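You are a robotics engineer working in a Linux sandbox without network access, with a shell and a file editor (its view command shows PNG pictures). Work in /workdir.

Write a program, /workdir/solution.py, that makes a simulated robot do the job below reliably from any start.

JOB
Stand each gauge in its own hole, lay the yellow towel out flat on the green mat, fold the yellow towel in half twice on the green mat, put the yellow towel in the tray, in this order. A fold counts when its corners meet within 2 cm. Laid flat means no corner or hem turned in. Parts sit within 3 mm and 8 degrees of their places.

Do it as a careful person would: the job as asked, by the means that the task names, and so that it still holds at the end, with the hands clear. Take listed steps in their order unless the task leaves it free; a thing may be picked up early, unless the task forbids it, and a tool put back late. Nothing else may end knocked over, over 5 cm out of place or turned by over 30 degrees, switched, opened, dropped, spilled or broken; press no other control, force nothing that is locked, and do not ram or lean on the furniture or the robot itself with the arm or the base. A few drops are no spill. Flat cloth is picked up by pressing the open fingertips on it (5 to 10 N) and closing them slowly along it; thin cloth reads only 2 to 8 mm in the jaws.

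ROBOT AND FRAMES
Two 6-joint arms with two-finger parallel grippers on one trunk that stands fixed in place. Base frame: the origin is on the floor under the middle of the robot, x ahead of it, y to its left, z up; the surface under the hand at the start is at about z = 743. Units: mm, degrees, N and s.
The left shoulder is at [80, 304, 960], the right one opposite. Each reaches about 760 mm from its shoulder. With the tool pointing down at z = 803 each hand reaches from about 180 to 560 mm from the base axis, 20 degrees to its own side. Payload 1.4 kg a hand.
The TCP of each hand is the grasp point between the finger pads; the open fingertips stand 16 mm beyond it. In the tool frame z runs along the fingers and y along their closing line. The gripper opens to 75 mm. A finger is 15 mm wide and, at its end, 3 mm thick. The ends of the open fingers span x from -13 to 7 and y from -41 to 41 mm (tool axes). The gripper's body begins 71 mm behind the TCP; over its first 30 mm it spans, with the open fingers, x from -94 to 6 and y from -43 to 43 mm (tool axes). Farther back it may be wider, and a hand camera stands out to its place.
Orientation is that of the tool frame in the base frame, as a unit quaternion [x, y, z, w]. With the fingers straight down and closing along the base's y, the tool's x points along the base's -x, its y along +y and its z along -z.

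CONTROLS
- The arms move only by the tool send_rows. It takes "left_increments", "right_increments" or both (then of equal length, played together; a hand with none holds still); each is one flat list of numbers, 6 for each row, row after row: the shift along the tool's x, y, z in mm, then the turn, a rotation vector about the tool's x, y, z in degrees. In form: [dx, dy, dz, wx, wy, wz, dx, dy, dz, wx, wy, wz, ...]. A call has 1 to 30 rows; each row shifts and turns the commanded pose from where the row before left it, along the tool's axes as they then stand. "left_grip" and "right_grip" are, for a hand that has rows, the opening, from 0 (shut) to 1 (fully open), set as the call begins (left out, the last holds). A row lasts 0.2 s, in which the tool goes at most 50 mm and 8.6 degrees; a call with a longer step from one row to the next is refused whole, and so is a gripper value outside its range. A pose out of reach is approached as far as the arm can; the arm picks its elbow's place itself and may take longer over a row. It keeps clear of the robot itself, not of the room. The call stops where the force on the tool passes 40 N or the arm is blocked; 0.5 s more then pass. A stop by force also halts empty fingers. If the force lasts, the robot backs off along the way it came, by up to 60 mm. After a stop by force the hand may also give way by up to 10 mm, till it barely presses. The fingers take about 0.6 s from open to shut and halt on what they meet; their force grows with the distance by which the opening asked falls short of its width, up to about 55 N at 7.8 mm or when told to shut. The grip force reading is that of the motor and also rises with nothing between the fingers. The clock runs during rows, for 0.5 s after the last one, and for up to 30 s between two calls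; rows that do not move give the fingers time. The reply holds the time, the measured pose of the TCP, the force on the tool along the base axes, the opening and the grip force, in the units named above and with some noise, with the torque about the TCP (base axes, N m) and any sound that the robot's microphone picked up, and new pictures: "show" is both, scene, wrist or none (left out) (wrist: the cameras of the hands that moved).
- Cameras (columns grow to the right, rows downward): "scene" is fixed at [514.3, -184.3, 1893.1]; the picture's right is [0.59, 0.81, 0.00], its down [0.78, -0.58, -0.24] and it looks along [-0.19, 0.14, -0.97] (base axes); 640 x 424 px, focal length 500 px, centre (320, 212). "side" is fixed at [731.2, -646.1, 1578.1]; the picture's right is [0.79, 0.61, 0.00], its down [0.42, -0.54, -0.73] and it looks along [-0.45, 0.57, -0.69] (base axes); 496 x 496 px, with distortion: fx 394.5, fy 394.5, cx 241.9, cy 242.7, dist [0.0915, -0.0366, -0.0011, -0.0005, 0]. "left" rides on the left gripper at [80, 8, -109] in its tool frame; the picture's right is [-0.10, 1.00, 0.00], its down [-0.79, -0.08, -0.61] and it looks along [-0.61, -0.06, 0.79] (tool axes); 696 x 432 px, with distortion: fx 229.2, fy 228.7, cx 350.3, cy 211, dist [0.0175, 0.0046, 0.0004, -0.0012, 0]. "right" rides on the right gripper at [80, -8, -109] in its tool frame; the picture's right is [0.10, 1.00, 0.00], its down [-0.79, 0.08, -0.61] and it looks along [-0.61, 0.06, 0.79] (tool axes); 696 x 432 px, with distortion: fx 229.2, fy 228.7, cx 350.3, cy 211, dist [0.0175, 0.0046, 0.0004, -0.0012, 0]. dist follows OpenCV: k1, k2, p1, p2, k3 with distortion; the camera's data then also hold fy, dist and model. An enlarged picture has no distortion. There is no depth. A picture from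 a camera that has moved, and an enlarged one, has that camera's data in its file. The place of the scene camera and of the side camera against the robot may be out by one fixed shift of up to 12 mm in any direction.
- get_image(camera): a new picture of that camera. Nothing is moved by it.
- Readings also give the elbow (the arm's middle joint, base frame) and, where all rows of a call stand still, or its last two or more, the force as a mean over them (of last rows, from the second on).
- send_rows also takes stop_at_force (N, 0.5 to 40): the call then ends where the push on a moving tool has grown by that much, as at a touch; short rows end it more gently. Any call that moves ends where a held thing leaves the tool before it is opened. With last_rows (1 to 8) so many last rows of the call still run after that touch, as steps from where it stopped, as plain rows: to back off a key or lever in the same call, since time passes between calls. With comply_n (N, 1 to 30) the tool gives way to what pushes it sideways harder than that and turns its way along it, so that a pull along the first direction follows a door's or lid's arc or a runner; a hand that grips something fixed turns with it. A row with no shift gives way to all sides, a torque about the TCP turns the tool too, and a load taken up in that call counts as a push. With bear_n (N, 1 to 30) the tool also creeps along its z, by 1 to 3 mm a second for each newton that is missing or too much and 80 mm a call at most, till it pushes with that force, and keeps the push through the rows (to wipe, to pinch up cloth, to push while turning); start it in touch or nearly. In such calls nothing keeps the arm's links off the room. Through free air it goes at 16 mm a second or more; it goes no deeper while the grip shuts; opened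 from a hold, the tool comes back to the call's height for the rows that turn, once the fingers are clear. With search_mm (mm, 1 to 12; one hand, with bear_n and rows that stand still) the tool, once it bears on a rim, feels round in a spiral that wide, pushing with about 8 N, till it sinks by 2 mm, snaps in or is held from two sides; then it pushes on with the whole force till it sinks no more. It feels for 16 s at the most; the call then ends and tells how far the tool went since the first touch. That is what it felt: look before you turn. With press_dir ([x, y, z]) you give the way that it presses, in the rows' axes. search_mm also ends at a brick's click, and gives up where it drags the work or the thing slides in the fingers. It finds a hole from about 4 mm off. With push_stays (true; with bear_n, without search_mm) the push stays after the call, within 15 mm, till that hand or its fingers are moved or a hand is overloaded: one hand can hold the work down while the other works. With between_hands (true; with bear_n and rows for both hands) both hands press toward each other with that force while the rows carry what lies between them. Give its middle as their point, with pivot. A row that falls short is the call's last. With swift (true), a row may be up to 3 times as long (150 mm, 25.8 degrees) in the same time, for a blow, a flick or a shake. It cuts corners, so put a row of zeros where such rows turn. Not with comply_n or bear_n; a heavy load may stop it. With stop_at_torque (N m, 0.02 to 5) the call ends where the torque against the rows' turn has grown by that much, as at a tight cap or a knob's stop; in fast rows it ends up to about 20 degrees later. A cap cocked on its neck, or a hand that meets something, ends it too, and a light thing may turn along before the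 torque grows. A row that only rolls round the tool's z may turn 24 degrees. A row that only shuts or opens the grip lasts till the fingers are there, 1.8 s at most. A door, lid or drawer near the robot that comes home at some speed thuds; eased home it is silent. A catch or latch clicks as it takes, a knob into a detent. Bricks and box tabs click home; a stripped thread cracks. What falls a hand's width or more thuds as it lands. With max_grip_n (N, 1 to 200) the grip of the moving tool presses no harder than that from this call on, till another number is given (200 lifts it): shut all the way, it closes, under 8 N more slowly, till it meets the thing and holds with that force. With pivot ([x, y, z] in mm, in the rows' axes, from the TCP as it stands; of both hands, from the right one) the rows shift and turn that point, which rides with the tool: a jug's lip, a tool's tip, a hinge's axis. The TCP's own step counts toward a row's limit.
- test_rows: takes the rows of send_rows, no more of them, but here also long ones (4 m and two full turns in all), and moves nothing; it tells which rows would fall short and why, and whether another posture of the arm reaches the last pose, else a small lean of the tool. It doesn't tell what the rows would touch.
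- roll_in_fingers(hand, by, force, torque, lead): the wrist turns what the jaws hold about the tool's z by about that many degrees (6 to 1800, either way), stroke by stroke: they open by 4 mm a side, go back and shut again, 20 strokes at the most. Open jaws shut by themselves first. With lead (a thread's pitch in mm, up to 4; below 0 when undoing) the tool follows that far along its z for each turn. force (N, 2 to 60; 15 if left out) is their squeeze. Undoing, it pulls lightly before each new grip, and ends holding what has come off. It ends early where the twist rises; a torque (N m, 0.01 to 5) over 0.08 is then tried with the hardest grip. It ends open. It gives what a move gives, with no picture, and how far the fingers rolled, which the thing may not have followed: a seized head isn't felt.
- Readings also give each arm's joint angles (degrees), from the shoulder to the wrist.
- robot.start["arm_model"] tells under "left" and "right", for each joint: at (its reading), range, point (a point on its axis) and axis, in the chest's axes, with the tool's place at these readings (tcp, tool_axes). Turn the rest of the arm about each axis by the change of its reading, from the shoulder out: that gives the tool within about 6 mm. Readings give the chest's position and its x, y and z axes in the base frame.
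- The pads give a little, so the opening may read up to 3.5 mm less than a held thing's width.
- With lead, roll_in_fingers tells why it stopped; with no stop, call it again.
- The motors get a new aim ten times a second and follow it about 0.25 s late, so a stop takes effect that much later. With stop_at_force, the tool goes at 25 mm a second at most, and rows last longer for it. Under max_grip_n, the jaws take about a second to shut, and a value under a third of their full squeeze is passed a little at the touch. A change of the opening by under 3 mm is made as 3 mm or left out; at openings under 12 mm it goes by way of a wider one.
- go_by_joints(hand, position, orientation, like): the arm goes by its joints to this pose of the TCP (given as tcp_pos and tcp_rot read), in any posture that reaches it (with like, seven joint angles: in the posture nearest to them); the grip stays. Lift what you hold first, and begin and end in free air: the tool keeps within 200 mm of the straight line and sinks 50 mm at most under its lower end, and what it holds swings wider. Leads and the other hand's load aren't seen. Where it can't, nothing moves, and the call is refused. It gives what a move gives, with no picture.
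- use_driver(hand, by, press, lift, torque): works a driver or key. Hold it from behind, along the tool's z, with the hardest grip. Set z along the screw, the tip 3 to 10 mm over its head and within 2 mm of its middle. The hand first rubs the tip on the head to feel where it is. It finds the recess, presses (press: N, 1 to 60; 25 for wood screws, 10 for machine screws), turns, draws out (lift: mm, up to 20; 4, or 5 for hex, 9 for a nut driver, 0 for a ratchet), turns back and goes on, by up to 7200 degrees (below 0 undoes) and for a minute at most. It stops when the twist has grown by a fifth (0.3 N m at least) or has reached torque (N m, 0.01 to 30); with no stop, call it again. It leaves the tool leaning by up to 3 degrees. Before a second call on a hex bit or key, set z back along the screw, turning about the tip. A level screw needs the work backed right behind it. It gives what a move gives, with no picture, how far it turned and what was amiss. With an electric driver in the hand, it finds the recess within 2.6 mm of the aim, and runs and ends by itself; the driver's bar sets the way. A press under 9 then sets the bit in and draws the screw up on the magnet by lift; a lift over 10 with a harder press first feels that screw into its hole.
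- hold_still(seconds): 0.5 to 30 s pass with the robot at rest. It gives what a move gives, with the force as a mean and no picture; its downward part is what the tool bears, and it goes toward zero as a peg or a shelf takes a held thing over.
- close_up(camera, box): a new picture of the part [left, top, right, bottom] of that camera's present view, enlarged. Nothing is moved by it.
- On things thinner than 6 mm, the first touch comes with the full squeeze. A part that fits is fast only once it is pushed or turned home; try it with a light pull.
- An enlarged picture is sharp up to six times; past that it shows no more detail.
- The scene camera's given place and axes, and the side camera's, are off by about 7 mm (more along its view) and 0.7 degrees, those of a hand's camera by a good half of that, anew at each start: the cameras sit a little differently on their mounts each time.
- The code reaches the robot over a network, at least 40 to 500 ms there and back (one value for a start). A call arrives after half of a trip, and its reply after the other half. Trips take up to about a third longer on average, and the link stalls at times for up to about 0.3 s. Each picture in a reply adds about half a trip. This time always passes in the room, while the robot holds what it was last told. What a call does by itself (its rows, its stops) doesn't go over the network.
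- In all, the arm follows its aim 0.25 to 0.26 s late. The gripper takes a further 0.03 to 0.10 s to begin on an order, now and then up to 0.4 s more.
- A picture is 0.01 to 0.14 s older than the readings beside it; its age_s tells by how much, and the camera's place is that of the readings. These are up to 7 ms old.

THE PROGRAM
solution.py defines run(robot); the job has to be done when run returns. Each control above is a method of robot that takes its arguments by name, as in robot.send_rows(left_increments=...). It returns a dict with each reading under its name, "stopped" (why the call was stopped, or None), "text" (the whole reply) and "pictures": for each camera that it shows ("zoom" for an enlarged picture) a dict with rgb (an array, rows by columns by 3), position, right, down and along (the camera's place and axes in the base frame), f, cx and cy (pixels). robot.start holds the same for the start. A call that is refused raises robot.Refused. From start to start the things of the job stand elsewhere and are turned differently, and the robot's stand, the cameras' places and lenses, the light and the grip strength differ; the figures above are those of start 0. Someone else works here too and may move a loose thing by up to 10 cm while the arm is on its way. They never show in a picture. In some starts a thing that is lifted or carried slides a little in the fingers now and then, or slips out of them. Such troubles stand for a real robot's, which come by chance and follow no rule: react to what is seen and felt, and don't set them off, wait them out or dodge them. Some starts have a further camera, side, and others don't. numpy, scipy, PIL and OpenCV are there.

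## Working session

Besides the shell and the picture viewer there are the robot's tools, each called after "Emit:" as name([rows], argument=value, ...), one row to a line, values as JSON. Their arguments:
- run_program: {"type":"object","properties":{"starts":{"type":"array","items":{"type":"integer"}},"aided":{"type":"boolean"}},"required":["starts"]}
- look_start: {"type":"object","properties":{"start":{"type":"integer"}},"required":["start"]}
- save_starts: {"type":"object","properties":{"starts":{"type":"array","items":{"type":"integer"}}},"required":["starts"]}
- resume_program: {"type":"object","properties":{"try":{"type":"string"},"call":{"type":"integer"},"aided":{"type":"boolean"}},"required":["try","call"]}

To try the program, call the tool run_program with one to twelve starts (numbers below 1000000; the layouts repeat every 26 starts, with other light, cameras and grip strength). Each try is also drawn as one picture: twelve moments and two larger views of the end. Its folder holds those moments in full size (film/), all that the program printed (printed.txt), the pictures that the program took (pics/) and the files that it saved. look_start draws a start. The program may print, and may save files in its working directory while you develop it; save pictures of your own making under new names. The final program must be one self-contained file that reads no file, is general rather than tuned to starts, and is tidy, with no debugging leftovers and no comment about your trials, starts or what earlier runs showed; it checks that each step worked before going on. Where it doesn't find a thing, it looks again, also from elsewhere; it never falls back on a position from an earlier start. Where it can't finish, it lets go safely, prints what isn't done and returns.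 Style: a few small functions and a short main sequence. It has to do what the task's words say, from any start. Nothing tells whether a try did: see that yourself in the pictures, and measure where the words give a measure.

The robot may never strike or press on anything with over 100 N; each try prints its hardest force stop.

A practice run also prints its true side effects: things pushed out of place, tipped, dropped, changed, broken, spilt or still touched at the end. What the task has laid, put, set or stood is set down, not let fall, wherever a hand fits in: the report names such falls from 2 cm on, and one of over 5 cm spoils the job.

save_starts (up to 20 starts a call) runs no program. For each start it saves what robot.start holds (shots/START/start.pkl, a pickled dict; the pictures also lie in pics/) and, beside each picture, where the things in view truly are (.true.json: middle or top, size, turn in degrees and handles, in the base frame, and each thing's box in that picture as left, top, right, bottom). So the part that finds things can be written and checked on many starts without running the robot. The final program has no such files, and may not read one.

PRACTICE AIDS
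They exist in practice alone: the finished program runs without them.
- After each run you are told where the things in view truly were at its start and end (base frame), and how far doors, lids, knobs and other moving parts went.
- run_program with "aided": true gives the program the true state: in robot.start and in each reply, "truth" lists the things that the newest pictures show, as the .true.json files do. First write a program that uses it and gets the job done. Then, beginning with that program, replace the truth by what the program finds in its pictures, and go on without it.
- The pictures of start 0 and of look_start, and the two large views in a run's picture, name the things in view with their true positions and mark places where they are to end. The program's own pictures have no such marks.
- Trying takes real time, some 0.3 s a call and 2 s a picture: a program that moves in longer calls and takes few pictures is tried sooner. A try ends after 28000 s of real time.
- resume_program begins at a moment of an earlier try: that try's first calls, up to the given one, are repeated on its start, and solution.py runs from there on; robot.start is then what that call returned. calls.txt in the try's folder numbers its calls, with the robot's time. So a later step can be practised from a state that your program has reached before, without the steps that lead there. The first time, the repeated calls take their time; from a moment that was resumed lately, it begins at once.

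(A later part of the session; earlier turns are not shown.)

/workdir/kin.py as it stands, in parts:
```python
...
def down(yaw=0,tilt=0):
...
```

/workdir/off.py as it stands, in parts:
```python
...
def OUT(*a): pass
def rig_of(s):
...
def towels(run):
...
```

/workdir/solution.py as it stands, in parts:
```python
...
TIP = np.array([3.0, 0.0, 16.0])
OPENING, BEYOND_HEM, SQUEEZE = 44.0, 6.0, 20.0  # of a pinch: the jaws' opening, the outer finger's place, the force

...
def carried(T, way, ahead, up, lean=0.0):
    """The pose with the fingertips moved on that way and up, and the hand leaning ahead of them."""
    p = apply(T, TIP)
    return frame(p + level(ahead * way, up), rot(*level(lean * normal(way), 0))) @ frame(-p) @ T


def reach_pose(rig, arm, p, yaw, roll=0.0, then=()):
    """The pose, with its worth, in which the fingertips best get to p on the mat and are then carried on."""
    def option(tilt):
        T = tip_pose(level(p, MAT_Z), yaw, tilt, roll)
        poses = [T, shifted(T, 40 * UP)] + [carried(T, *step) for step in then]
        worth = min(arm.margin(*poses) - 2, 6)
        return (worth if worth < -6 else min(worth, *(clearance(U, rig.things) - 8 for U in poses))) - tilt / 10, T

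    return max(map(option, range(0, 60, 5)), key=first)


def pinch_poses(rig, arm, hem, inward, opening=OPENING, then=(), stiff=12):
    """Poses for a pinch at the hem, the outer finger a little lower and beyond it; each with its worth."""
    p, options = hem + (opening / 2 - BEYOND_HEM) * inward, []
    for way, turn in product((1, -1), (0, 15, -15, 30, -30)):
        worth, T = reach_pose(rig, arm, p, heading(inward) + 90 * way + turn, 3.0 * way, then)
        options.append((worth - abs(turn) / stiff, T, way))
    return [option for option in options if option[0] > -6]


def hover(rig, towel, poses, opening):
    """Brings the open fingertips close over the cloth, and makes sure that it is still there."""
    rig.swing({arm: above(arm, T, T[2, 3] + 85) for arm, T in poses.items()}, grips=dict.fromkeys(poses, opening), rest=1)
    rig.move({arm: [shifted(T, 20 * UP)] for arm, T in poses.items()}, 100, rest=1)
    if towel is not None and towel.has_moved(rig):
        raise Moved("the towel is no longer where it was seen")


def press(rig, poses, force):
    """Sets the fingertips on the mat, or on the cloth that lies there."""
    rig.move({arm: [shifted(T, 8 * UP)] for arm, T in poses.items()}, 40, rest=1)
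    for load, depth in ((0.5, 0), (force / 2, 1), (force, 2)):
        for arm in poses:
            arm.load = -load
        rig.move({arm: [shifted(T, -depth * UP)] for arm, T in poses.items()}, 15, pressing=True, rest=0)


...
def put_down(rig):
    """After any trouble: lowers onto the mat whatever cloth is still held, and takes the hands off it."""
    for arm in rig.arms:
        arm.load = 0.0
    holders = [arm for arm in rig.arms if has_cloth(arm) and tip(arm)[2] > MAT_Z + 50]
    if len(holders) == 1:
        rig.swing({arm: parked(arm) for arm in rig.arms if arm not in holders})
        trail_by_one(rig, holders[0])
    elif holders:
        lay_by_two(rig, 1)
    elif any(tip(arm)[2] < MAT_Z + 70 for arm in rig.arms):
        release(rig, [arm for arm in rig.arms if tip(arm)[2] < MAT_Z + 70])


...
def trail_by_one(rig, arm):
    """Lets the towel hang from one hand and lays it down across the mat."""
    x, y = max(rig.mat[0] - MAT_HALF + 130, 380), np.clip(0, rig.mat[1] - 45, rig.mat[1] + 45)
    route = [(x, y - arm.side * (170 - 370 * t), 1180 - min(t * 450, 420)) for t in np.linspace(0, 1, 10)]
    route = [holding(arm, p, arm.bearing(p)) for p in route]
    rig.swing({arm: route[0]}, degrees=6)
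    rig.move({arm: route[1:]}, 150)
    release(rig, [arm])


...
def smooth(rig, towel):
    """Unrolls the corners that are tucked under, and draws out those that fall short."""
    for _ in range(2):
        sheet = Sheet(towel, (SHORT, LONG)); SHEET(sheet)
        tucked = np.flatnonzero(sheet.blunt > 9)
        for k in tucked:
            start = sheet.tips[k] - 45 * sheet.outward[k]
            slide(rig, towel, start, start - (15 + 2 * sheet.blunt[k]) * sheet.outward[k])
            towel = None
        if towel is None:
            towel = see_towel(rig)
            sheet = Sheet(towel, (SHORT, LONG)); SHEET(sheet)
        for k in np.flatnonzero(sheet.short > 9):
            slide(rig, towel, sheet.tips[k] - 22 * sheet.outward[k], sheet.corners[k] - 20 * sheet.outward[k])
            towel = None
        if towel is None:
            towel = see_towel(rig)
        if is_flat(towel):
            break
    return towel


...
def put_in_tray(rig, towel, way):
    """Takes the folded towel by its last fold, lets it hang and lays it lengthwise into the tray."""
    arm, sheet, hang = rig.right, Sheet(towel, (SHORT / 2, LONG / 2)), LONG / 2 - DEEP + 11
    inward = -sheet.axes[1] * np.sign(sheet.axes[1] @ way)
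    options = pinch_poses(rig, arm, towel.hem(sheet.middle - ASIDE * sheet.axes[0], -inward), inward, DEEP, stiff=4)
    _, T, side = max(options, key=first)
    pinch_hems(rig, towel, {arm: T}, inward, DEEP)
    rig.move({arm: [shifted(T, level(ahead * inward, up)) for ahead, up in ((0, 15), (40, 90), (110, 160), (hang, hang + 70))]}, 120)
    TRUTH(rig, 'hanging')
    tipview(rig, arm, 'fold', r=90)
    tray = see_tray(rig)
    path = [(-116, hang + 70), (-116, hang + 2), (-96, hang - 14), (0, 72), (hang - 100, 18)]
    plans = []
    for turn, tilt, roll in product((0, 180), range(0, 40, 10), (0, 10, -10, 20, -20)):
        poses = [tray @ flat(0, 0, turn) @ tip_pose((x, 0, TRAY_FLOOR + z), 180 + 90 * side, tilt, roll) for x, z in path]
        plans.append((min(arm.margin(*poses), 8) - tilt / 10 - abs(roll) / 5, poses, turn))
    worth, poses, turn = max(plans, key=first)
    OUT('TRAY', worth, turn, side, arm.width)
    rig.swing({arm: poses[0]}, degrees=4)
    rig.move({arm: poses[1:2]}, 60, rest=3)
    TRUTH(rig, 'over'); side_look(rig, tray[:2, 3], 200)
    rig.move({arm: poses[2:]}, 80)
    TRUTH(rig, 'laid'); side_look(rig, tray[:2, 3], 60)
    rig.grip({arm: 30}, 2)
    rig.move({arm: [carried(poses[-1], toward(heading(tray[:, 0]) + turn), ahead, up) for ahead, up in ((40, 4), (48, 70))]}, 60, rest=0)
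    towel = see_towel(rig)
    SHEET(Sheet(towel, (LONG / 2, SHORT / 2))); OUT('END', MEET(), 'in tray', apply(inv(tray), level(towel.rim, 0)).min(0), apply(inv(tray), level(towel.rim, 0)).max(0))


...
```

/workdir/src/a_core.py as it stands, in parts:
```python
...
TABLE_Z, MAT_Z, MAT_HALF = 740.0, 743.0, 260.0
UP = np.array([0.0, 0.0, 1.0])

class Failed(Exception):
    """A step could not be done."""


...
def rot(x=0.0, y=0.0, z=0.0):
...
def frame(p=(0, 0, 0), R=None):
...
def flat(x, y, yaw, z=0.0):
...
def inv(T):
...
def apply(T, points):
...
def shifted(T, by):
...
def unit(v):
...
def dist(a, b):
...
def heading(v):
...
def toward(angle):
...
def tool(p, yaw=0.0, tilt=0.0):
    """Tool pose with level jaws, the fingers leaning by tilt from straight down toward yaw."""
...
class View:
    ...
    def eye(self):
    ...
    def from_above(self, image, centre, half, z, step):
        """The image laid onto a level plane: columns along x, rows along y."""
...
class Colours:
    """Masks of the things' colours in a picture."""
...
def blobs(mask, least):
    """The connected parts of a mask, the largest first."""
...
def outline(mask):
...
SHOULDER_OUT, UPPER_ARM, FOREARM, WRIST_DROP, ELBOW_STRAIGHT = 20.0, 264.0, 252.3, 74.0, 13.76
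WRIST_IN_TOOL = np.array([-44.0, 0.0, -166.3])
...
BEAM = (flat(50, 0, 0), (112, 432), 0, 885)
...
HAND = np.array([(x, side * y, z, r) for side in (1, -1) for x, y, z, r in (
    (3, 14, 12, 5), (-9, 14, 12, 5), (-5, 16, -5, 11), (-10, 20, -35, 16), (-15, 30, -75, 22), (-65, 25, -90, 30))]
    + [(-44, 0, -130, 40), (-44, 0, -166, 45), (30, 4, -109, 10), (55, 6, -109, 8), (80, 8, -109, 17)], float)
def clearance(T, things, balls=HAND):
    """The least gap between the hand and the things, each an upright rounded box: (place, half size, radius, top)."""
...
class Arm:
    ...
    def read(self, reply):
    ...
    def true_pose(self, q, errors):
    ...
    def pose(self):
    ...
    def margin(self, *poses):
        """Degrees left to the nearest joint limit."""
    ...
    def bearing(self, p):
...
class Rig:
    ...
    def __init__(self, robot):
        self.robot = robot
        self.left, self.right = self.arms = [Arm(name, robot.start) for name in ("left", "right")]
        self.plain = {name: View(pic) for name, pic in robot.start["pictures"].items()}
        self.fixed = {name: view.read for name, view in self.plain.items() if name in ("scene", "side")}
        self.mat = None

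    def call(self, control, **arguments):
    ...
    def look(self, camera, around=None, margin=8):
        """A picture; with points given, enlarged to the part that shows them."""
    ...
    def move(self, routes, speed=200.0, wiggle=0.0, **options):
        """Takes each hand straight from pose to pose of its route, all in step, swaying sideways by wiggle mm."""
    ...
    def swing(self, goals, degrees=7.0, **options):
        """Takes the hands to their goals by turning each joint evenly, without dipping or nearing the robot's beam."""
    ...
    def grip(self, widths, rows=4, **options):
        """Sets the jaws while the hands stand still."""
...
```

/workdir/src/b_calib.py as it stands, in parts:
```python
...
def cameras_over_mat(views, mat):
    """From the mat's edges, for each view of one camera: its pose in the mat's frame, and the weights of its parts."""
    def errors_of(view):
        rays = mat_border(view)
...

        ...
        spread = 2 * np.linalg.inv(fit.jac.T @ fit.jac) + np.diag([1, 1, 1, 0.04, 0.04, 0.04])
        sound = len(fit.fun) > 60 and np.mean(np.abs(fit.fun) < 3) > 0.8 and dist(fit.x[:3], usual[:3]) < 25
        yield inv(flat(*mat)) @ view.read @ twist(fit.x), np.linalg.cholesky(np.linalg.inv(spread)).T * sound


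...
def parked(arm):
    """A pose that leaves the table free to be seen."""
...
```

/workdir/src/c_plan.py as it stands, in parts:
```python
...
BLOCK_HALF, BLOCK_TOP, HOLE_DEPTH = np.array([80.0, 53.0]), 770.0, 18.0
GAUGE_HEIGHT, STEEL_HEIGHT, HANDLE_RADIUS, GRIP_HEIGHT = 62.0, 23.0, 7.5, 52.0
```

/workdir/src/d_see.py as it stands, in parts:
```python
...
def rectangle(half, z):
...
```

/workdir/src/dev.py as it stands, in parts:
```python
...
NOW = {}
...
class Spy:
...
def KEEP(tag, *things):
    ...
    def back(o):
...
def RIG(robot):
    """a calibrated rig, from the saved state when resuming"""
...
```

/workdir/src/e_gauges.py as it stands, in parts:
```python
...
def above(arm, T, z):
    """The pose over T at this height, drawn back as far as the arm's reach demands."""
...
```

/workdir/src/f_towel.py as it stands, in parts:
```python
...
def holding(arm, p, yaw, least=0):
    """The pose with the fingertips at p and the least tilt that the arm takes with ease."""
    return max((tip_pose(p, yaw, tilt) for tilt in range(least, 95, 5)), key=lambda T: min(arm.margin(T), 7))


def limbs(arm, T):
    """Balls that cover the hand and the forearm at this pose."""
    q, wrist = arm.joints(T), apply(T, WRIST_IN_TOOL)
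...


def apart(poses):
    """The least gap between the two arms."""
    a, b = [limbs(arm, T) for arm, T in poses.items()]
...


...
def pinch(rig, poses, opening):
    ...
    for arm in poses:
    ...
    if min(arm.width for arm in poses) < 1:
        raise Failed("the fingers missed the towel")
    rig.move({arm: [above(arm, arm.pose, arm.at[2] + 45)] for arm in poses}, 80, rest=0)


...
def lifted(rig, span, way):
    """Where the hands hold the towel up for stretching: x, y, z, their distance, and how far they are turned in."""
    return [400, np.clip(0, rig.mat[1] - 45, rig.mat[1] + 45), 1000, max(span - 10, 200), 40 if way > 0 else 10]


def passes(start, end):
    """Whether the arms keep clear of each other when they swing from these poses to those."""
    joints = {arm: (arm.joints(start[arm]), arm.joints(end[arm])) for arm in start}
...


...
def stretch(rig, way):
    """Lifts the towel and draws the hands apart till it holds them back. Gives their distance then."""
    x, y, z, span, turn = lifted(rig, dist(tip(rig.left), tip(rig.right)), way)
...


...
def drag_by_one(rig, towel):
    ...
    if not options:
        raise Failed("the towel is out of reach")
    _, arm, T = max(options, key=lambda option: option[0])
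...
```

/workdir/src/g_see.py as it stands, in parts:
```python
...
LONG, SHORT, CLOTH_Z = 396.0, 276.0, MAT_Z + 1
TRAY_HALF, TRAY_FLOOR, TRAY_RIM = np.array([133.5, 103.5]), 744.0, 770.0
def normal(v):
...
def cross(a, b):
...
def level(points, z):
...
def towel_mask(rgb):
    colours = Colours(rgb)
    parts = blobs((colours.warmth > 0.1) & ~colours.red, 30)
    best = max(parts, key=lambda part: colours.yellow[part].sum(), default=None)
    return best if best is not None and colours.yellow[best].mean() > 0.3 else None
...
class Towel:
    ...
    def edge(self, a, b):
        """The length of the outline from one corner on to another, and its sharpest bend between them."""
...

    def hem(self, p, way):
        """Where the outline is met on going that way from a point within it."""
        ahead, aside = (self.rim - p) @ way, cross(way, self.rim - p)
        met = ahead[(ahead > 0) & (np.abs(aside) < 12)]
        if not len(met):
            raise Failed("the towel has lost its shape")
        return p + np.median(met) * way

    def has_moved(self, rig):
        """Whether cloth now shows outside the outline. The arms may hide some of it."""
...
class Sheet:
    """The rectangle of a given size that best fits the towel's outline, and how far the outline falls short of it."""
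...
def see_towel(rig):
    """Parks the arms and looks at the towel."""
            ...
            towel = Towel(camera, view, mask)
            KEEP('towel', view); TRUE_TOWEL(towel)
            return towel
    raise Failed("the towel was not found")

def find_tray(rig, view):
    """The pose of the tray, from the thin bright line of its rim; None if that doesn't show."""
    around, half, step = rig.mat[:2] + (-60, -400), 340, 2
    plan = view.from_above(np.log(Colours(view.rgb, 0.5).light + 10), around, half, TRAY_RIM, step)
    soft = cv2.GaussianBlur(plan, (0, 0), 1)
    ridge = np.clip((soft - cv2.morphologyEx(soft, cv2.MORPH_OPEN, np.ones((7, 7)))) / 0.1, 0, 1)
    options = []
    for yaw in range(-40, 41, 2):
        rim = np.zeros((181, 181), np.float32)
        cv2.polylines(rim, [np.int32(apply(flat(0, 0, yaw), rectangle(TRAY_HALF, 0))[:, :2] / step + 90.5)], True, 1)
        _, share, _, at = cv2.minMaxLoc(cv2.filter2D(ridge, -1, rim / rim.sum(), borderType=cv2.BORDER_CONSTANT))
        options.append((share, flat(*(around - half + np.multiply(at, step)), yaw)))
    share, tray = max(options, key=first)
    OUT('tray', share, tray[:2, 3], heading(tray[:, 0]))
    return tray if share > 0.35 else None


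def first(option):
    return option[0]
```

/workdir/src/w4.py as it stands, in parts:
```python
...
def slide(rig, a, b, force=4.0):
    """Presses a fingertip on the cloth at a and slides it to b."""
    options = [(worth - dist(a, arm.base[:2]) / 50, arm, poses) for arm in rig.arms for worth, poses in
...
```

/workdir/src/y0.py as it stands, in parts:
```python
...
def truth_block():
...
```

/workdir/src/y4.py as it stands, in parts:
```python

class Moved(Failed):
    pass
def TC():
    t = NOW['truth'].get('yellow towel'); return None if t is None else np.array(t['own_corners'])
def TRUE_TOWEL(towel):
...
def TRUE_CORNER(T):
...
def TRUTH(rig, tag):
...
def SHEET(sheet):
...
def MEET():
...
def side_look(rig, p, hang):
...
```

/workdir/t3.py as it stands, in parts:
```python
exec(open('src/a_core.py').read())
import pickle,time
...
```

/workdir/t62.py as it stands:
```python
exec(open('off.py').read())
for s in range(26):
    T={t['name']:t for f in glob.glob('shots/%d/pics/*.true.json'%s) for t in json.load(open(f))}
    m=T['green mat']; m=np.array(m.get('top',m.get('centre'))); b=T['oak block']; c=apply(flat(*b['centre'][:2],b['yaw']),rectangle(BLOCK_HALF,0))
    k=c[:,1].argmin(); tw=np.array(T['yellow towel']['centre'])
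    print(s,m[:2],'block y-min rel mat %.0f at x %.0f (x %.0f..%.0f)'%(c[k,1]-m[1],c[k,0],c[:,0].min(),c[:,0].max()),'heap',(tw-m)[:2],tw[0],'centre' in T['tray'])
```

```bash
cd /workdir; sed -i "s/for t in json.load(open(f))}/for t in json.load(open(f))['things']}/" t62.py; python3 t62.py 2>&1 | tail -26
```

```text
0 [455.   0.] block y-min rel mat 284 at x 491 (x 455..641) heap [-122. -134.] 333.0 False
1 [505. -50.] block y-min rel mat 274 at x 515 (x 472..662) heap [-131.  -94.] 374.0 False
2 [ 455. -100.] block y-min rel mat 388 at x 529 (x 486..676) heap [-149.  -95.] 306.0 False
3 [555. -50.] block y-min rel mat 326 at x 566 (x 560..672) heap [-173. -164.] 382.0 True
4 [555. -50.] block y-min rel mat 347 at x 757 (x 597..761) heap [-164. -144.] 391.0 True
5 [505. -50.] block y-min rel mat 302 at x 587 (x 516..706) heap [-174. -142.] 331.0 True
6 [ 505. -100.] block y-min rel mat 283 at x 668 (x 562..668) heap [-111. -128.] 394.0 False
7 [555.  50.] block y-min rel mat 285 at x 547 (x 523..703) heap [-179. -147.] 376.0 False
8 [505. -50.] block y-min rel mat 255 at x 506 (x 457..607) heap [-141.  -98.] 364.0 False
9 [505. -50.] block y-min rel mat 345 at x 697 (x 538..708) heap [-167. -158.] 338.0 False
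10 [ 455. -100.] block y-min rel mat 290 at x 358 (x 358..518) heap [-123. -109.] 332.0 False
11 [505. -50.] block y-min rel mat 280 at x 474 (x 468..580) heap [-202. -156.] 303.0 False
12 [ 555. -100.] block y-min rel mat 268 at x 581 (x 535..725) heap [-162. -148.] 393.0 False
13 [555. -50.] block y-min rel mat 285 at x 503 (x 497..609) heap [-120. -145.] 435.0 False
14 [455. -50.] block y-min rel mat 280 at x 533 (x 427..533) heap [-180. -165.] 275.0 False
15 [ 555. -100.] block y-min rel mat 325 at x 600 (x 545..737) heap [-214. -159.] 341.0 True
16 [ 555. -100.] block y-min rel mat 265 at x 660 (x 545..733) heap [-178.  -83.] 377.0 False
17 [455.   0.] block y-min rel mat 319 at x 475 (x 466..634) heap [-160. -172.] 295.0 True
18 [555. -50.] block y-min rel mat 348 at x 578 (x 570..738) heap [-153.  -93.] 402.0 True
19 [ 555. -150.] block y-min rel mat 355 at x 660 (x 509..695) heap [-192.  -61.] 363.0 False
20 [555. -50.] block y-min rel mat 311 at x 650 (x 620..804) heap [-146. -110.] 409.0 False
21 [505. -50.] block y-min rel mat 256 at x 615 (x 546..736) heap [-200.  -77.] 305.0 False
22 [455. -50.] block y-min rel mat 293 at x 494 (x 456..644) heap [-178. -141.] 277.0 False
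23 [ 555. -100.] block y-min rel mat 283 at x 617 (x 511..625) heap [-230. -145.] 325.0 False
24 [505.   0.] block y-min rel mat 276 at x 588 (x 546..690) heap [-179. -134.] 326.0 True
25 [455.   0.] block y-min rel mat 272 at x 606 (x 507..661) heap [-128. -130.] 327.0 False
```

```bash
cd /workdir; python3 - <<'E'
s=open('src/b_calib.py').read()
s=s.replace("dist(fit.x[:3], usual[:3]) < 25","dist(fit.x[:3], usual[:3]) < 60")
open('src/b_calib.py','w').write(s)

s=open('src/g_see.py').read()
s=s.replace("""    parts = blobs((colours.warmth > 0.1) & ~colours.red, 30)
""","""    warm = cv2.morphologyEx(np.uint8(colours.warmth > 0.1), cv2.MORPH_CLOSE, np.ones((7, 7), np.uint8))
    parts = blobs(warm & (colours.warmth > 0.02) & ~colours.red, 30)
""")
s=s.replace("""    def hem(self, p, way):
        \"\"\"Where the outline is met on going that way from a point within it.\"\"\"
        ahead, aside = (self.rim - p) @ way, cross(way, self.rim - p)
        met = ahead[(ahead > 0) & (np.abs(aside) < 12)]
        if not len(met):
            raise Failed("the towel has lost its shape")
        return p + np.median(met) * way
""","""    def reach(self, p, way):
        \"\"\"How far it is that way from a point within the outline to the outline.\"\"\"
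        ahead, aside = (self.rim - p) @ way, cross(way, self.rim - p)
        met = ahead[(ahead > 0) & (np.abs(aside) < 8)]
        return np.median(met) if len(met) else 0.0

    def width(self, p, way):
        return self.reach(p, way) + self.reach(p, -way)
""")
a=s.index("def find_tray"); b=s.index("def first")
s=s[:a]+'''def find_tray(rig, view):
    """The likeliest pose of the tray, after the share of its rim that shows there as a thin bright line."""
    around, half, step = rig.mat[:2] + (-60, -400), 340, 2
    plan = view.from_above(np.log(Colours(view.rgb, 0.5).light + 10), around, half, TRAY_RIM, step)
    soft = cv2.GaussianBlur(plan, (0, 0), 1)
    ridge = np.clip((soft - cv2.morphologyEx(soft, cv2.MORPH_OPEN, np.ones((7, 7)))) / 0.1, 0, 1)
    options = []
    for yaw in range(-40, 41, 2):
        rim = np.zeros((181, 181), np.float32)
        cv2.polylines(rim, [np.int32(apply(flat(0, 0, yaw), rectangle(TRAY_HALF, 0))[:, :2] / step + 90.5)], True, 1)
        _, share, _, at = cv2.minMaxLoc(cv2.filter2D(ridge, -1, rim / rim.sum(), borderType=cv2.BORDER_CONSTANT))
        options.append((share, flat(*(around - half + np.multiply(at, step)), yaw)))
    return max(options, key=first)


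def see_tray(rig):
    """Looks for the tray with one camera after another. If the arm hides it, its last pose is kept."""
    for camera in list(rig.fixed) + ["right"]:
        view = rig.look(camera)
        share, tray = find_tray(rig, view)
        KEEP('tray', view); OUT('tray', camera, share, tray[:2, 3], heading(tray[:, 0]), TRUE_TRAY(tray))  #D
        if share > 0.35:
            rig.tray = tray
            break
    if rig.tray is None:
        raise Failed("the tray was not found")
    return rig.tray


'''+s[b:]
s=s.replace("            KEEP('towel', view); TRUE_TOWEL(towel)\n","            KEEP('towel', view); TRUE_TOWEL(towel)  #D\n")
open('src/g_see.py','w').write(s)

s=open('src/a_core.py').read()
s=s.replace("        self.mat = None\n","        self.mat, self.tray, self.block = None, None, None\n")
s=s.replace('''class Failed(Exception):
    """A step could not be done."""
''','''class Failed(Exception):
    """A step could not be done."""
''')
open('src/a_core.py','w').write(s)

s=open('src/y4.py').read()
s=s.replace("class Moved(Failed):\n    pass\n","")
s+='''def TRUE_TRAY(T):
    t = NOW['truth'].get('tray')
    return '' if t is None else 'err %s' % (T[:2, 3] - np.array(t.get('top', t.get('centre')))[:2])
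'''
open('src/y4.py','w').write(s)
E
cat > src/h_hold.py <<'E'


# ---------------------------------------------------------------- handling cloth

TIP = np.array([3.0, 0.0, 16.0])
OPENING, BEYOND_HEM, SQUEEZE = 44.0, 6.0, 20.0  # of a pinch: the jaws' opening, the outer finger's place, the force


def tip(arm):
    return apply(arm.pose, TIP)


def tip_pose(p, yaw, tilt, roll=0.0):
    return tool(p, yaw, tilt) @ frame(R=rot(x=roll)) @ frame(-TIP)


def holding(arm, p, yaw, least=0):
    """The pose with the fingertips at p and the least tilt that the arm takes with ease."""
    return max((tip_pose(p, yaw, tilt) for tilt in range(least, 95, 5)), key=lambda T: min(arm.margin(T), 7))


def limbs(arm, T):
    """Balls that cover the hand and the forearm at this pose."""
    q, wrist = arm.joints(T), apply(T, WRIST_IN_TOOL)
    elbow = arm.base + np.r_[(SHOULDER_OUT + UPPER_ARM * toward(q[1])[1]) * toward(q[0]), UPPER_ARM * toward(q[1])[0]]
    joint = apply(frame(wrist, rot(z=q[0]) @ rot(y=q[1] + q[2] + q[3] - 180)), WRIST_DROP * UP)
    forearm = [np.r_[joint + t * (elbow - joint), 78] for t in np.linspace(0, 1, 6)]
    return np.vstack([np.c_[apply(T, HAND[:, :3]), HAND[:, 3]], forearm])


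def apart(poses):
    """The least gap between the two arms."""
    a, b = [limbs(arm, T) for arm, T in poses.items()]
    return (dist(a[:, None, :3], b[:, :3]) - a[:, None, 3] - b[:, 3]).min()


def obstacles(rig):
    """The robot's beam, the block with its gauges, and the tray's walls."""
    walls = [(rig.tray @ flat(*(side * axis * TRAY_HALF), 0), (1 - axis) * TRAY_HALF, 4, TRAY_RIM)
             for axis in np.eye(2) for side in (1, -1)]
    return walls + [BEAM[:2] + (12, 892), (rig.block, BLOCK_HALF, 0, BLOCK_TOP + GAUGE_HEIGHT - HOLE_DEPTH)]


def carried(T, way, ahead, up, lean=0.0):
    """The pose with the fingertips moved on that way and up, and the hand leaning ahead of them."""
    p = apply(T, TIP)
    return frame(p + level(ahead * way, up), rot(*level(lean * normal(way), 0))) @ frame(-p) @ T


def reach_pose(rig, arm, p, yaw, roll=0.0, then=(), least=0):
    """The pose, with its worth, in which the fingertips best get to p on the mat and are then carried on."""
    def option(tilt):
        T = tip_pose(level(p, MAT_Z), yaw, tilt, roll)
        poses = [T, shifted(T, 40 * UP)] + [carried(T, *step) for step in then]
        worth = min(arm.margin(*poses) - 2, 6)
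        return (worth if worth < -6 else min(worth, *(3 * clearance(U, things) - 18 for U in poses))) - tilt / 10, T

    things = obstacles(rig)
    return max(map(option, range(least, 60, 5)), key=first)


def hover(rig, towel, poses, opening):
    """Brings the open fingertips close over the cloth, and makes sure that it is still there."""
    rig.swing({arm: above(arm, T, T[2, 3] + 85) for arm, T in poses.items()}, rest=1,
              grips=dict.fromkeys(poses, opening))
    rig.move({arm: [shifted(T, 20 * UP)] for arm, T in poses.items()}, 100, rest=1)
    if towel is not None and towel.has_moved(rig):
        raise Failed("the towel is no longer where it was seen")


def press(rig, poses, force):
    """Sets the fingertips on the mat, or on the cloth that lies there."""
    rig.move({arm: [shifted(T, 8 * UP)] for arm, T in poses.items()}, 40, rest=1)
    for load, depth in ((0.5, 0), (force / 2, 1), (force, 2)):
        for arm in poses:
            arm.load = -load
        rig.move({arm: [shifted(T, -depth * UP)] for arm, T in poses.items()}, 15, pressing=True, rest=0)


def has_cloth(arm):
    return 0.5 < arm.width < 30


def pinch(rig, towel, poses, opening=OPENING):
    """Presses the open fingertips on the cloth and gathers it into the jaws."""
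    hover(rig, towel, poses, opening)
    press(rig, poses, 7.0)
    touched = {arm: tip(arm)[:2] for arm in poses}  #D
    rig.grip(dict.fromkeys(poses, 0), 8, max_grip_n=SQUEEZE)
    for arm in poses:
        arm.load = 0.0
        OUT(' pinch', arm.name, arm.width, touched[arm] - apply(poses[arm], TIP)[:2], tip(arm) - apply(poses[arm], TIP), 'tilt', int(np.degrees(np.arccos(-poses[arm][2, 2]))))  #D
    if not all(map(has_cloth, poses)):
        raise Failed("the fingers missed the towel")


def lift(rig, arms, by, speed=120):
    for arm in arms:
        arm.load = 0.0
    rig.move({arm: [above(arm, arm.pose, arm.at[2] + by)] for arm in arms}, speed, rest=0)


def release(rig, arms):
    rig.grip(dict.fromkeys(arms, 40), 2)
    lift(rig, arms, 70)


def put_down(rig):
    """After any trouble: lowers onto the mat whatever cloth is still held, and takes the hands off it."""
    for arm in rig.arms:
        arm.load = 0.0
    holders = [arm for arm in rig.arms if has_cloth(arm) and tip(arm)[2] > MAT_Z + 50]
    low = [arm for arm in rig.arms if arm not in holders and tip(arm)[2] < MAT_Z + 70]
    if low:
        release(rig, low)
    if len(holders) == 1:
        rig.swing({arm: parked(arm) for arm in rig.arms if arm not in holders})
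        trail_by_one(rig, holders[0])
    elif holders:
        lay_by_two(rig, 1)


def slide(rig, towel, a, b):
    """Presses a fingertip on the cloth at a and slides it to b."""
    options = [(worth - dist(a, arm.base[:2]) / 50, arm, T) for arm in rig.arms for turn in (0, 45, -45, 90, -90)
               for worth, T in [reach_pose(rig, arm, a, arm.bearing(a) + turn, then=[(b - a, 1, 0)])]]
    _, arm, T = max(options, key=first)
    rig.swing({other: parked(other) for other in rig.arms if other is not arm}, rest=0)
    hover(rig, towel, {arm: T}, 0)
    press(rig, {arm: T}, 4.0)
    goal, lag = shifted(T, level(tip(arm)[:2] + b - 2 * a, -2)), level(min(dist(a, b), 12) * unit(b - a), 0)
    for _ in range(3):
        rig.move({arm: [shifted(goal, lag)]}, 60, pressing=True)
        left = (apply(goal, TIP) - tip(arm))[:2]
        if left @ unit(b - a) < 3:
            break
        lag = lag + level(left, 0)
    OUT(' slide', arm.name, b - a, left)  #D
    lift(rig, [arm], 50)


# ---------------------------------------------------------------- laying the towel out

def room_across(rig, half):
    """The y nearest to the robot's middle at which cloth of this half width lies on the mat, clear of the block."""
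    left = min(rig.mat[1] + MAT_HALF, apply(rig.block, rectangle(BLOCK_HALF, 0))[:, 1].min())
    least = rig.mat[1] - MAT_HALF + half
    return max(min(max(0, least + 22), left - half - 25), least)


def pinch_poses(rig, arm, hem, inward):
    """Poses for a pinch at the hem, the outer finger a little lower and beyond it; each with its worth."""
    p, options = hem + (OPENING / 2 - BEYOND_HEM) * inward, []
    for way, turn, least in product((1, -1), (0, 15, -15, 30, -30), (0, 30)):
        worth, T = reach_pose(rig, arm, p, heading(inward) + 90 * way + turn, 3.0 * way, least=least)
        options.append((worth - abs(turn) / 12, T, way))
    return [option for option in options if option[0] > -6]


def pair_worth(towel, a, b):
    """How well the towel is likely to hang open from two corners: best from the ends of a long hem that lie clean."""
    def near(length, to):
        return np.exp(-((length - to) / 40) ** 2)

    span, (length, bend) = dist(a.at, b.at), min(towel.edge(a, b), towel.edge(b, a))
    plain, clean, spread = np.clip((45 - bend) / 20, 0, 1), np.clip([a.worth, b.worth], -3, 2), towel.open > 0.92
    long = max(0.75 * near(span, LONG - 20), plain * near(length, LONG - 15)) * (7.5 if spread or clean.min() > -1 else 5.5)
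    short = plain * near(length, SHORT - 10) * (-3 if spread else 6.5)
    return clean.sum() + long + short + span / 300 - 5 * (span > LONG + 25)


def both_at(rig, x, y, z, span, turn):
    return {arm: holding(arm, (x, y + arm.side * span / 2, z), -turn * arm.side, 25 * (turn > 0)) for arm in rig.arms}


def both_along(rig, points):
    poses = [both_at(rig, *point) for point in points]
    return {arm: [pose[arm] for pose in poses] for arm in rig.arms}


def lifted(rig, span, way):
    """Where the hands hold the towel up for stretching: x, y, z, their distance, and how far they are turned in."""
    return 400, room_across(rig, LONG / 2) / 2, 1000, max(span - 10, 200), 40 if way > 0 else 10


def passes(start, end):
    """Whether the arms keep clear of each other when they swing from these poses to those."""
    joints = {arm: (arm.joints(start[arm]), arm.joints(end[arm])) for arm in start}
    return all(apart({arm: arm.true_pose(a + t * (b - a), arm.errors) for arm, (a, b) in joints.items()}) > 20
               for t in np.linspace(0, 1, 8))


def plan_pair(rig, towel, corners, poses):
    """The best two corners to take: the hands' poses, and the way to trail the towel (1 is away from the robot)."""
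    options = []
    for a, b in permutations(corners, 2):
        worth, way = pair_worth(towel, a, b), -1 if cross(b.at - a.at, towel.middle - a.at) > 0 else 1
        up = both_at(rig, *lifted(rig, dist(a.at, b.at) - 50, way))
        for (ease, A, left_way), (also, B, right_way) in product(poses[rig.left, a], poses[rig.right, b]):
            ease, also = ease - 2 * (left_way < 0), also - 2 * (right_way > 0)
            options.append((worth + min(ease, also) / 4 + (ease + also) / 16, {rig.left: A, rig.right: B}, way, up))
    for worth, both, way, up in sorted(options, key=first, reverse=True)[:1500]:
        if worth > -2 and apart(both) > 20 and passes(both, up):
            OUT('PAIR', worth, [TRUE_CORNER(T) for T in both.values()], way, 'corners', [(TRUE_CORNER(frame(level(c.at, 0))), round(float(c.worth), 1)) for c in corners])  #D
            return both, way
    return None, 1


def stretch(rig, way):
    """Lifts the towel and draws the hands apart till it holds them back. Gives their distance then."""
    x, y, z, span, turn = lifted(rig, dist(tip(rig.left), tip(rig.right)), way)
    rig.swing(both_at(rig, x, y, z, span, turn), degrees=6, pressing=True)
    for span in np.arange(min(span + 20, 460), 480, 25):
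        rig.move(both_along(rig, [(x, y, z, span, turn)]), 80, pressing=True, rest=1)
        reached = dist(tip(rig.left), tip(rig.right))
        if span - reached > 14:
            break
    return max(reached - 4, 195)


def lay_points(rig, span, way):
    """The course of two hands that lay the hanging towel down, trailing it over the mat."""
    hang = np.interp(span, (230, 310, 370, 410), (LONG, SHORT, SHORT, 230)) - 27
    near = max(rig.mat[0] - MAT_HALF + 15, 285) if hang < 300 else max(rig.mat[0] - MAT_HALF - 10, 255)
    start, end = (near - 25, near + hang) if way > 0 else (near + hang + 55, near + 27)
    y = room_across(rig, span / 2 + 25)
    OUT(' LAY', span, hang, way, y)  #D
    return [(start, y, MAT_Z + hang + 35, span, 45 * (way > 0))] + [
        (start + t * (end - start), y, MAT_Z + max((1 - 1.08 * t) * hang + 15, 14), span, 45 * way * max(way, t))
        for t in np.linspace(0.1, 1, 10)]


def lay_by_two(rig, way):
    """Stretches the towel between the hands and lays it down."""
    points = lay_points(rig, stretch(rig, way), way)
    rig.swing(both_at(rig, *points[0]), degrees=6, pressing=True)
    rig.move(both_along(rig, points[1:]), 130, pressing=True)
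    OUT(' laid', [tip(a) for a in rig.arms], [a.width for a in rig.arms])  #D
    release(rig, rig.arms)


def trail_by_one(rig, arm):
    """Lets the towel hang from one hand and lays it down across the mat."""
    x, y = max(rig.mat[0] - MAT_HALF + 130, 380), room_across(rig, 215)
    route = [(x, y - arm.side * (170 - 370 * t), 1180 - min(t * 450, 420)) for t in np.linspace(0, 1, 10)]
    route = [holding(arm, p, arm.bearing(p)) for p in route]
    rig.swing({arm: route[0]}, degrees=6)
    rig.move({arm: route[1:]}, 150)
    release(rig, [arm])


def plan_one(rig, towel, poses):
    """The best pose for one hand to take a corner, or else any part of the outline."""
    options = [(min(corner.worth, 2) + ease / 4, arm, T) for (arm, corner), some in poses.items() for ease, T, _ in some]
    options = options or [(ease, arm, T) for arm in rig.arms for p in towel.rim[::100]
                          for ease, T, _ in pinch_poses(rig, arm, p, unit(towel.middle - p))]
    if not options:
        raise Failed("the towel is out of reach")
    OUT('ONE', [TRUE_CORNER(max(options, key=first)[2])])  #D
    return dict([max(options, key=first)[1:]])


class Spreader:
    """Works the towel toward lying flat, and keeps from making the same try over and over."""

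    def __init__(self, folded=False):
        self.folded, self.lays, self.smoothed, self.doubted, self.chance = folded, 0, 0, [], np.random.default_rng()

    def is_flat(self, rig, towel):
        sheet, slack = Sheet(towel, (SHORT, LONG)), 6 * (self.smoothed > 0) + self.lays / 4
        return towel.open > 0.96 and in_place(rig, sheet) and max(sheet.short.max(), 2 - sheet.off.min()) < 10 + slack

    def work(self, rig, towel):
        sheet = Sheet(towel, (SHORT, LONG))
        if towel.open > 0.92 and in_place(rig, sheet) and -25 < sheet.off.min() and sheet.blunt.max() < 32 and self.smoothed < 2:
            self.smoothed += 1
            smooth(rig, towel)
        else:
            self.lays, self.smoothed = self.lays + 1, 0
            self.lay_anew(rig, towel)

    def lay_anew(self, rig, towel):
        """Lays the towel down anew: by two corners if such show, else by one."""
        for corner in towel.corners:
            corner.worth = min(corner.worth, 2.5) - sum(doubt for doubt, p in self.doubted if dist(corner.at, p) < 40)
            corner.worth += self.chance.normal(0, np.clip((self.lays - 4) / 4, 0, 1.5))
        corners = sorted(towel.corners, key=lambda corner: -corner.worth)[:7]
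        poses = {(arm, corner): pinch_poses(rig, arm, corner.at, corner.inward) for arm in rig.arms for corner in corners}
        both, way = (None, 1) if self.folded else plan_pair(rig, towel, corners, poses)
        both = both or plan_one(rig, towel, poses)
        self.doubted += [(1.5, apply(T, TIP)[:2]) for T in both.values()]
        pinch(rig, towel, both)
        lift(rig, both, 45, 80)
        self.folded, self.doubted = False, []
        if len(both) == 1:
            return trail_by_one(rig, *both)
        lay_by_two(rig, way)
        self.doubted = [(1.0, tip(arm)[:2]) for arm in rig.arms]


def on_mat(rig, points):
    return np.abs(apply(inv(flat(*rig.mat)), level(points, 0))[:, :2]).max() < MAT_HALF + 3


def in_place(rig, sheet):
    """Whether the towel lies on the mat with its long hems across, within reach for folding."""
    return on_mat(rig, sheet.corners) and abs(sheet.yaw) < 20 and 370 < sheet.middle[0] < 510


def smooth(rig, towel):
    """Unrolls the corners that are tucked under, and draws out those that fall short."""
    sheet = Sheet(towel, (SHORT, LONG))
    for k in np.flatnonzero(sheet.blunt > 9):
        start = sheet.tips[k] - 45 * sheet.outward[k]
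        slide(rig, towel, start, start - (15 + 2 * sheet.blunt[k]) * sheet.outward[k])
        towel = None
    if towel is None:
        towel = see_towel(rig)
        sheet = Sheet(towel, (SHORT, LONG))
        SHEET(sheet)  #D
    for k in np.flatnonzero((sheet.short > 9) & (sheet.short < 90)):
        slide(rig, towel, sheet.tips[k] - 22 * sheet.outward[k], sheet.corners[k] - 20 * sheet.outward[k])
        towel = None


# ---------------------------------------------------------------- folding, and the tray

LEAN = 25.0  # degrees by which a hand that trails cloth leans ahead of its fingertips


def drape(hang, end, drag):
    """The course of the fingertips, as (ahead, up, lean), that lowers hanging cloth and trails it flat behind them."""
    start = end - hang - drag
    course = (start, hang + 50), (start, hang + 25), (start + 18, hang - 3), (start + drag + 18, hang - 20), (end, 11)
    return [(ahead, up, LEAN) for ahead, up in course]


def stroke_off(rig, arms, way, by):
    """Opens the jaws and strokes the edge that they held down."""
    rig.grip(dict.fromkeys(arms, 24), 2)
    rig.move({arm: [carried(arm.pose, way, by, 0, -LEAN / 2), carried(arm.pose, way, by + 5, 60, -LEAN / 2)]
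              for arm in arms}, 60, rest=0)


def fold(rig, towel, spots, way, opening, end):
    """Lifts the towel by its centre line, so that the halves hang together, and lays them down with the fold ahead."""
    half = max(towel.width(p, way) for p in spots.values()) / 2
    course = [(0, 15, 0), (0, half + 10, LEAN)] + drape(half - opening / 2, end, 45)
    poses = {}
    for arm, p in spots.items():
        worth, poses[arm] = max((reach_pose(rig, arm, p, heading(way) + turn, then=[(way, *step) for step in course[1:]])
                                 for turn in (90, -90)), key=first)
        OUT('FOLD', arm.name, worth, heading(-poses[arm][:, 0]))  #D
    pinch(rig, towel, poses, opening)
    TRUTH(rig, 'pinched'); OUT(' tips', [tip(a) for a in poses]); KEEP('mid', rig.look('scene', level(towel.rim, CLOTH_Z), 10))  #D
    for a in poses: KEEP('mid', rig.look(a.name))  #D
    taut = {arm: 2 * unit(level(p - towel.middle, 0)) * (len(spots) > 1) for arm, p in spots.items()}
    routes = {arm: [carried(shifted(T, taut[arm]), way, *step) for step in course] for arm, T in poses.items()}
    rig.move({arm: route[:3] for arm, route in routes.items()}, 80, rest=4)
    TRUTH(rig, 'hanging'); OUT(' tips', [tip(a) for a in poses], [a.width for a in poses])  #D
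    rig.move({arm: route[3:] for arm, route in routes.items()}, 70)
    TRUTH(rig, 'laid')  #D
    stroke_off(rig, poses, way, opening / 2 + 20)


def centre_between(towel, p, way):
    return p + (towel.reach(p, way) - towel.reach(p, -way)) / 2 * way


def fold_first(rig, towel):
    """Folds long hem on long hem, with a hand at each short one."""
    sheet = Sheet(towel, (SHORT, LONG))
    ends = {arm: arm.side * sheet.axes[1] for arm in rig.arms}
    spots = {arm: sheet.middle + (towel.reach(sheet.middle, out) - 18) * out for arm, out in ends.items()}
    fold(rig, towel, spots, -sheet.axes[0], OPENING, sheet.middle[0] - 345)


def fold_second(rig, towel):
    """Folds end on end, so that the fold comes to lie toward the tray."""
    sheet = Sheet(towel, (SHORT / 2, LONG))
    fold(rig, towel, {rig.right: sheet.middle}, -sheet.axes[1], 60, sheet.middle[1] + 140)


def is_folded(towel, size):
    """Whether the outline is that of the folded towel, with no layer standing out farther than its corners may."""
    sheet, half = Sheet(towel, size), np.divide(size, 2)
    over = [[towel.width(sheet.middle + side * (half[1 - k] - 22) * sheet.axes[1 - k], sheet.axes[k]) - size[k]
             for side in (-1, 1)] for k in (0, 1)]
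    SHEET(sheet); OUT('FOLDED', size, np.array(over).ravel(), MEET())  #D
    return np.abs(over).max() < 30


def put_in_tray(rig, towel):
    """Takes the folded towel by its last fold, lets it hang and lays it lengthwise into the tray."""
    arm, sheet, hang = rig.right, Sheet(towel, (SHORT / 2, LONG / 2)), LONG / 2 - 27
    inward = sheet.axes[1]
    p = sheet.middle - (towel.reach(sheet.middle, -inward) - 12) * inward
    _, T = reach_pose(rig, arm, p, heading(inward) - 90, -3.0)
    see_tray(rig)
    pinch(rig, towel, {arm: T})
    course = (0, 15, 0), (-30, 80, LEAN / 2), (-0.7 * hang, hang, LEAN), (-hang, hang + 60, LEAN)
    rig.move({arm: [carried(T, -inward, *step) for step in course]}, 100)
    TRUTH(rig, 'hanging'); OUT(' tips', tip(arm), arm.width)  #D
    for _ in range(3):
        tray = rig.tray
        way, yaw = -tray[:2, 0], heading(tray[:, 0]) - 90
        routes = [[carried(tip_pose(level(tray[:2, 3], TRAY_FLOOR + 2), yaw, tilt), way, *step)
                   for step in drape(hang, hang - 93, 18)] for tilt in range(0, 30, 5)]
        route = max(routes, key=lambda route: min(arm.margin(*route), 4))
        rig.swing({arm: route[0]}, degrees=4, rest=3)
        OUT('TRAY', arm.margin(*route), arm.width)  #D
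        if dist(see_tray(rig)[:2, 3], tray[:2, 3]) < 10:
            break
    TRUTH(rig, 'over'); side_look(rig, tray[:2, 3], 200)  #D
    rig.move({arm: route[1:]}, 70)
    TRUTH(rig, 'laid')  #D
    stroke_off(rig, [arm], way, 20)


def is_in_tray(rig, towel):
    inside = apply(inv(see_tray(rig)), level(towel.rim, 0))[:, :2]
    OUT('END', inside.min(0), inside.max(0))  #D
    return (np.abs(inside) < TRAY_HALF + 5).all() and is_folded(towel, (LONG / 2, SHORT / 2))


def lay_fold_and_stow(rig, done):
    """Does the towel's steps in their order, and goes back to laying it flat when one of them has not held."""
    spreader, steps = Spreader(), (fold_first, fold_second, put_in_tray)
    checks = (lambda towel: spreader.is_flat(rig, towel), lambda towel: is_folded(towel, (SHORT / 2, LONG)),
              lambda towel: is_folded(towel, (SHORT / 2, LONG / 2)), lambda towel: is_in_tray(rig, towel))
    stage = 0
    for _ in range(TOWEL_ROUNDS):
        try:
            towel = see_towel(rig)
            if towel.open > 0.9: SHEET(Sheet(towel, (SHORT, LONG)))  #D
            if not checks[stage](towel):
                stage, spreader = 0, Spreader(folded=True) if stage else spreader
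                done[1:] = []
                spreader.work(rig, towel)
                continue
            done[1 + stage:] = [JOB[1 + stage]]
            OUT('DONE', done[-1])  #D
            if stage == len(steps):
                return
            steps[stage](rig, towel)
            stage += 1
        except Failed as trouble:
            OUT('TROUBLE', str(trouble)[:80])  #D
            put_down(rig)
    raise Failed("the towel would not take its shape")


JOB = ("stand the gauges", "FLAT", "fold 1", "fold 2", "tray")
E
cat > src/z8.py <<'E'

TOWEL_ROUNDS = 14
def main(robot):
    rig = RIG(robot); rig.block = truth_block(); rig.tray = None
    see_tray(rig)
    lay_fold_and_stow(rig, ['gauges'])
E
cat > t63.py <<'E'
exec(open('off.py').read())
import time
def rig2(s):
    R=rig_of(s); R.tray=flat(R.mat[0]-85,R.mat[1]-385,0); R.block=flat(600,R.mat[1]+340,0); return R
rig=rig2(0); t,towel=list(towels('048_start0'))[1]
t0=time.time()
poses = {(arm, c): pinch_poses(rig, arm, c.at, c.inward) for arm in rig.arms for c in towel.corners}
both,way=plan_pair(rig,towel,towel.corners,poses); print([(apply(T,TIP),heading(-T[:,0]),np.degrees(np.arccos(-T[2,2]))) for T in both.values()],way,time.time()-t0)
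for s in (0,2,3,7):
  rig=rig2(s)
  if s==3: rig.mat[1]=-150; rig.tray=flat(470,-535,0)
  print('mat',rig.mat)
  for span in (195,230,350,440):
    for way in (1,-1):
        P=[both_at(rig,*p) for p in lay_points(rig,span,way)]
        print(span,way,'margin %.0f apart %.0f clear %.0f'%(min(a.margin(p[a]) for p in P for a in rig.arms),min(map(apart,P)),min(clearance(p[a],obstacles(rig)) for p in P for a in rig.arms)),end=' | ')
  print()
  arm=rig.right; tray=rig.tray; hang=171
  print('tray',[round(arm.margin(*[carried(tip_pose(level(tray[:2, 3], TRAY_FLOOR + 2), -90, tilt), -tray[:2,0], *step) for step in drape(hang, hang - 93, 18)])) for tilt in range(0,30,5)])
  y=room_across(rig,200); mid=np.array([max(rig.mat[0]-245,285)+138,y])
  for arm,p,way,o,half,end in ((rig.left,mid+(0,180),np.array([-1,0]),44,138,mid[0]-345),(rig.right,mid-(0,180),np.array([-1,0]),44,138,mid[0]-345),(rig.right,np.array([392,y]),np.array([0,-1]),60,198,y+140)):
    course = [(0, 15, 0), (0, half + 10, LEAN)] + drape(half - o / 2, end, 45)
    print([(round(w,1),round(np.degrees(np.arccos(-T[2,2])))) for turn in (90,-90) for w,T in [reach_pose(rig, arm, p, heading(way) + turn, then=[(way, *step) for step in course[1:]])]],end=' ')
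  print()
E
python3 t63.py
```

```text
[(array([ 268.4, -158.2,  743. ]), np.float64(-58.453584223110646), np.float64(30.13572556346732)), (array([631. , -93.6, 743. ]), np.float64(58.472062903056745), np.float64(40.09348787165467))] -1 0.3213675022125244
mat [456.1  -0.2   0. ]
195 1 margin 9 apart 76 clear 71 | 195 -1 margin 7 apart 33 clear 31 | 230 1 margin 8 apart 111 clear 59 | 230 -1 margin 8 apart 72 clear 31 | 350 1 margin 17 apart 231 clear 54 | 350 -1 margin 9 apart 201 clear 61 | 440 1 margin 23 apart 321 clear 25 | 440 -1 margin 11 apart 290 clear 21 | 
tray [13, 10, 6, 4, 2, 1]
[(6.0, 0), (6.0, 0)] [(6.0, 0), (6.0, 0)] [(6.0, 0), (np.float64(-49.4), 0)] 
mat [ 455.7 -100.2    0.3]
195 1 margin 8 apart 76 clear -4 | 195 -1 margin 7 apart 41 clear 31 | 230 1 margin 8 apart 111 clear -4 | 230 -1 margin 7 apart 76 clear 31 | 350 1 margin 14 apart 231 clear 30 | 350 -1 margin 8 apart 205 clear 61 | 440 1 margin 15 apart 321 clear 25 | 440 -1 margin 10 apart 289 clear 21 | 
tray [30, 25, 21, 16, 12, 9]
[(6.0, 0), (np.float64(-8.6), 0)] [(6.0, 0), (6.0, 0)] [(6.0, 0), (np.float64(-46.8), 0)] 
mat [ 556.3 -150.     0.2]
195 1 margin 7 apart 76 clear 53 | 195 -1 margin 8 apart 29 clear 62 | 230 1 margin 7 apart 111 clear 53 | 230 -1 margin 7 apart 69 clear 62 | 350 1 margin 10 apart 231 clear 71 | 350 -1 margin 8 apart 196 clear 87 | 440 1 margin 13 apart 287 clear 25 | 440 -1 margin 7 apart 275 clear 21 | 
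tray [-32, -23, -13, 7, 16, 22]
[(6.0, 0), (np.float64(-16.8), 0)] [(6.0, 0), (6.0, 0)] [(6.0, 0), (np.float64(-45.8), 0)] 
mat [557.2  50.4   0.1]
195 1 margin 7 apart 76 clear 33 | 195 -1 margin 7 apart 31 clear 63 | 230 1 margin 9 apart 111 clear 21 | 230 -1 margin 8 apart 65 clear 63 | 350 1 margin 18 apart 231 clear 42 | 350 -1 margin 8 apart 198 clear 37 | 440 1 margin 24 apart 321 clear 25 | 440 -1 margin 9 apart 290 clear 21 | 
tray [26, 27, 26, 25, 25, 25]
[(6.0, 0), (6.0, 0)] [(np.float64(3.7), 0), (6.0, 0)] [(6.0, 0), (np.float64(-48.0), 0)] 
```

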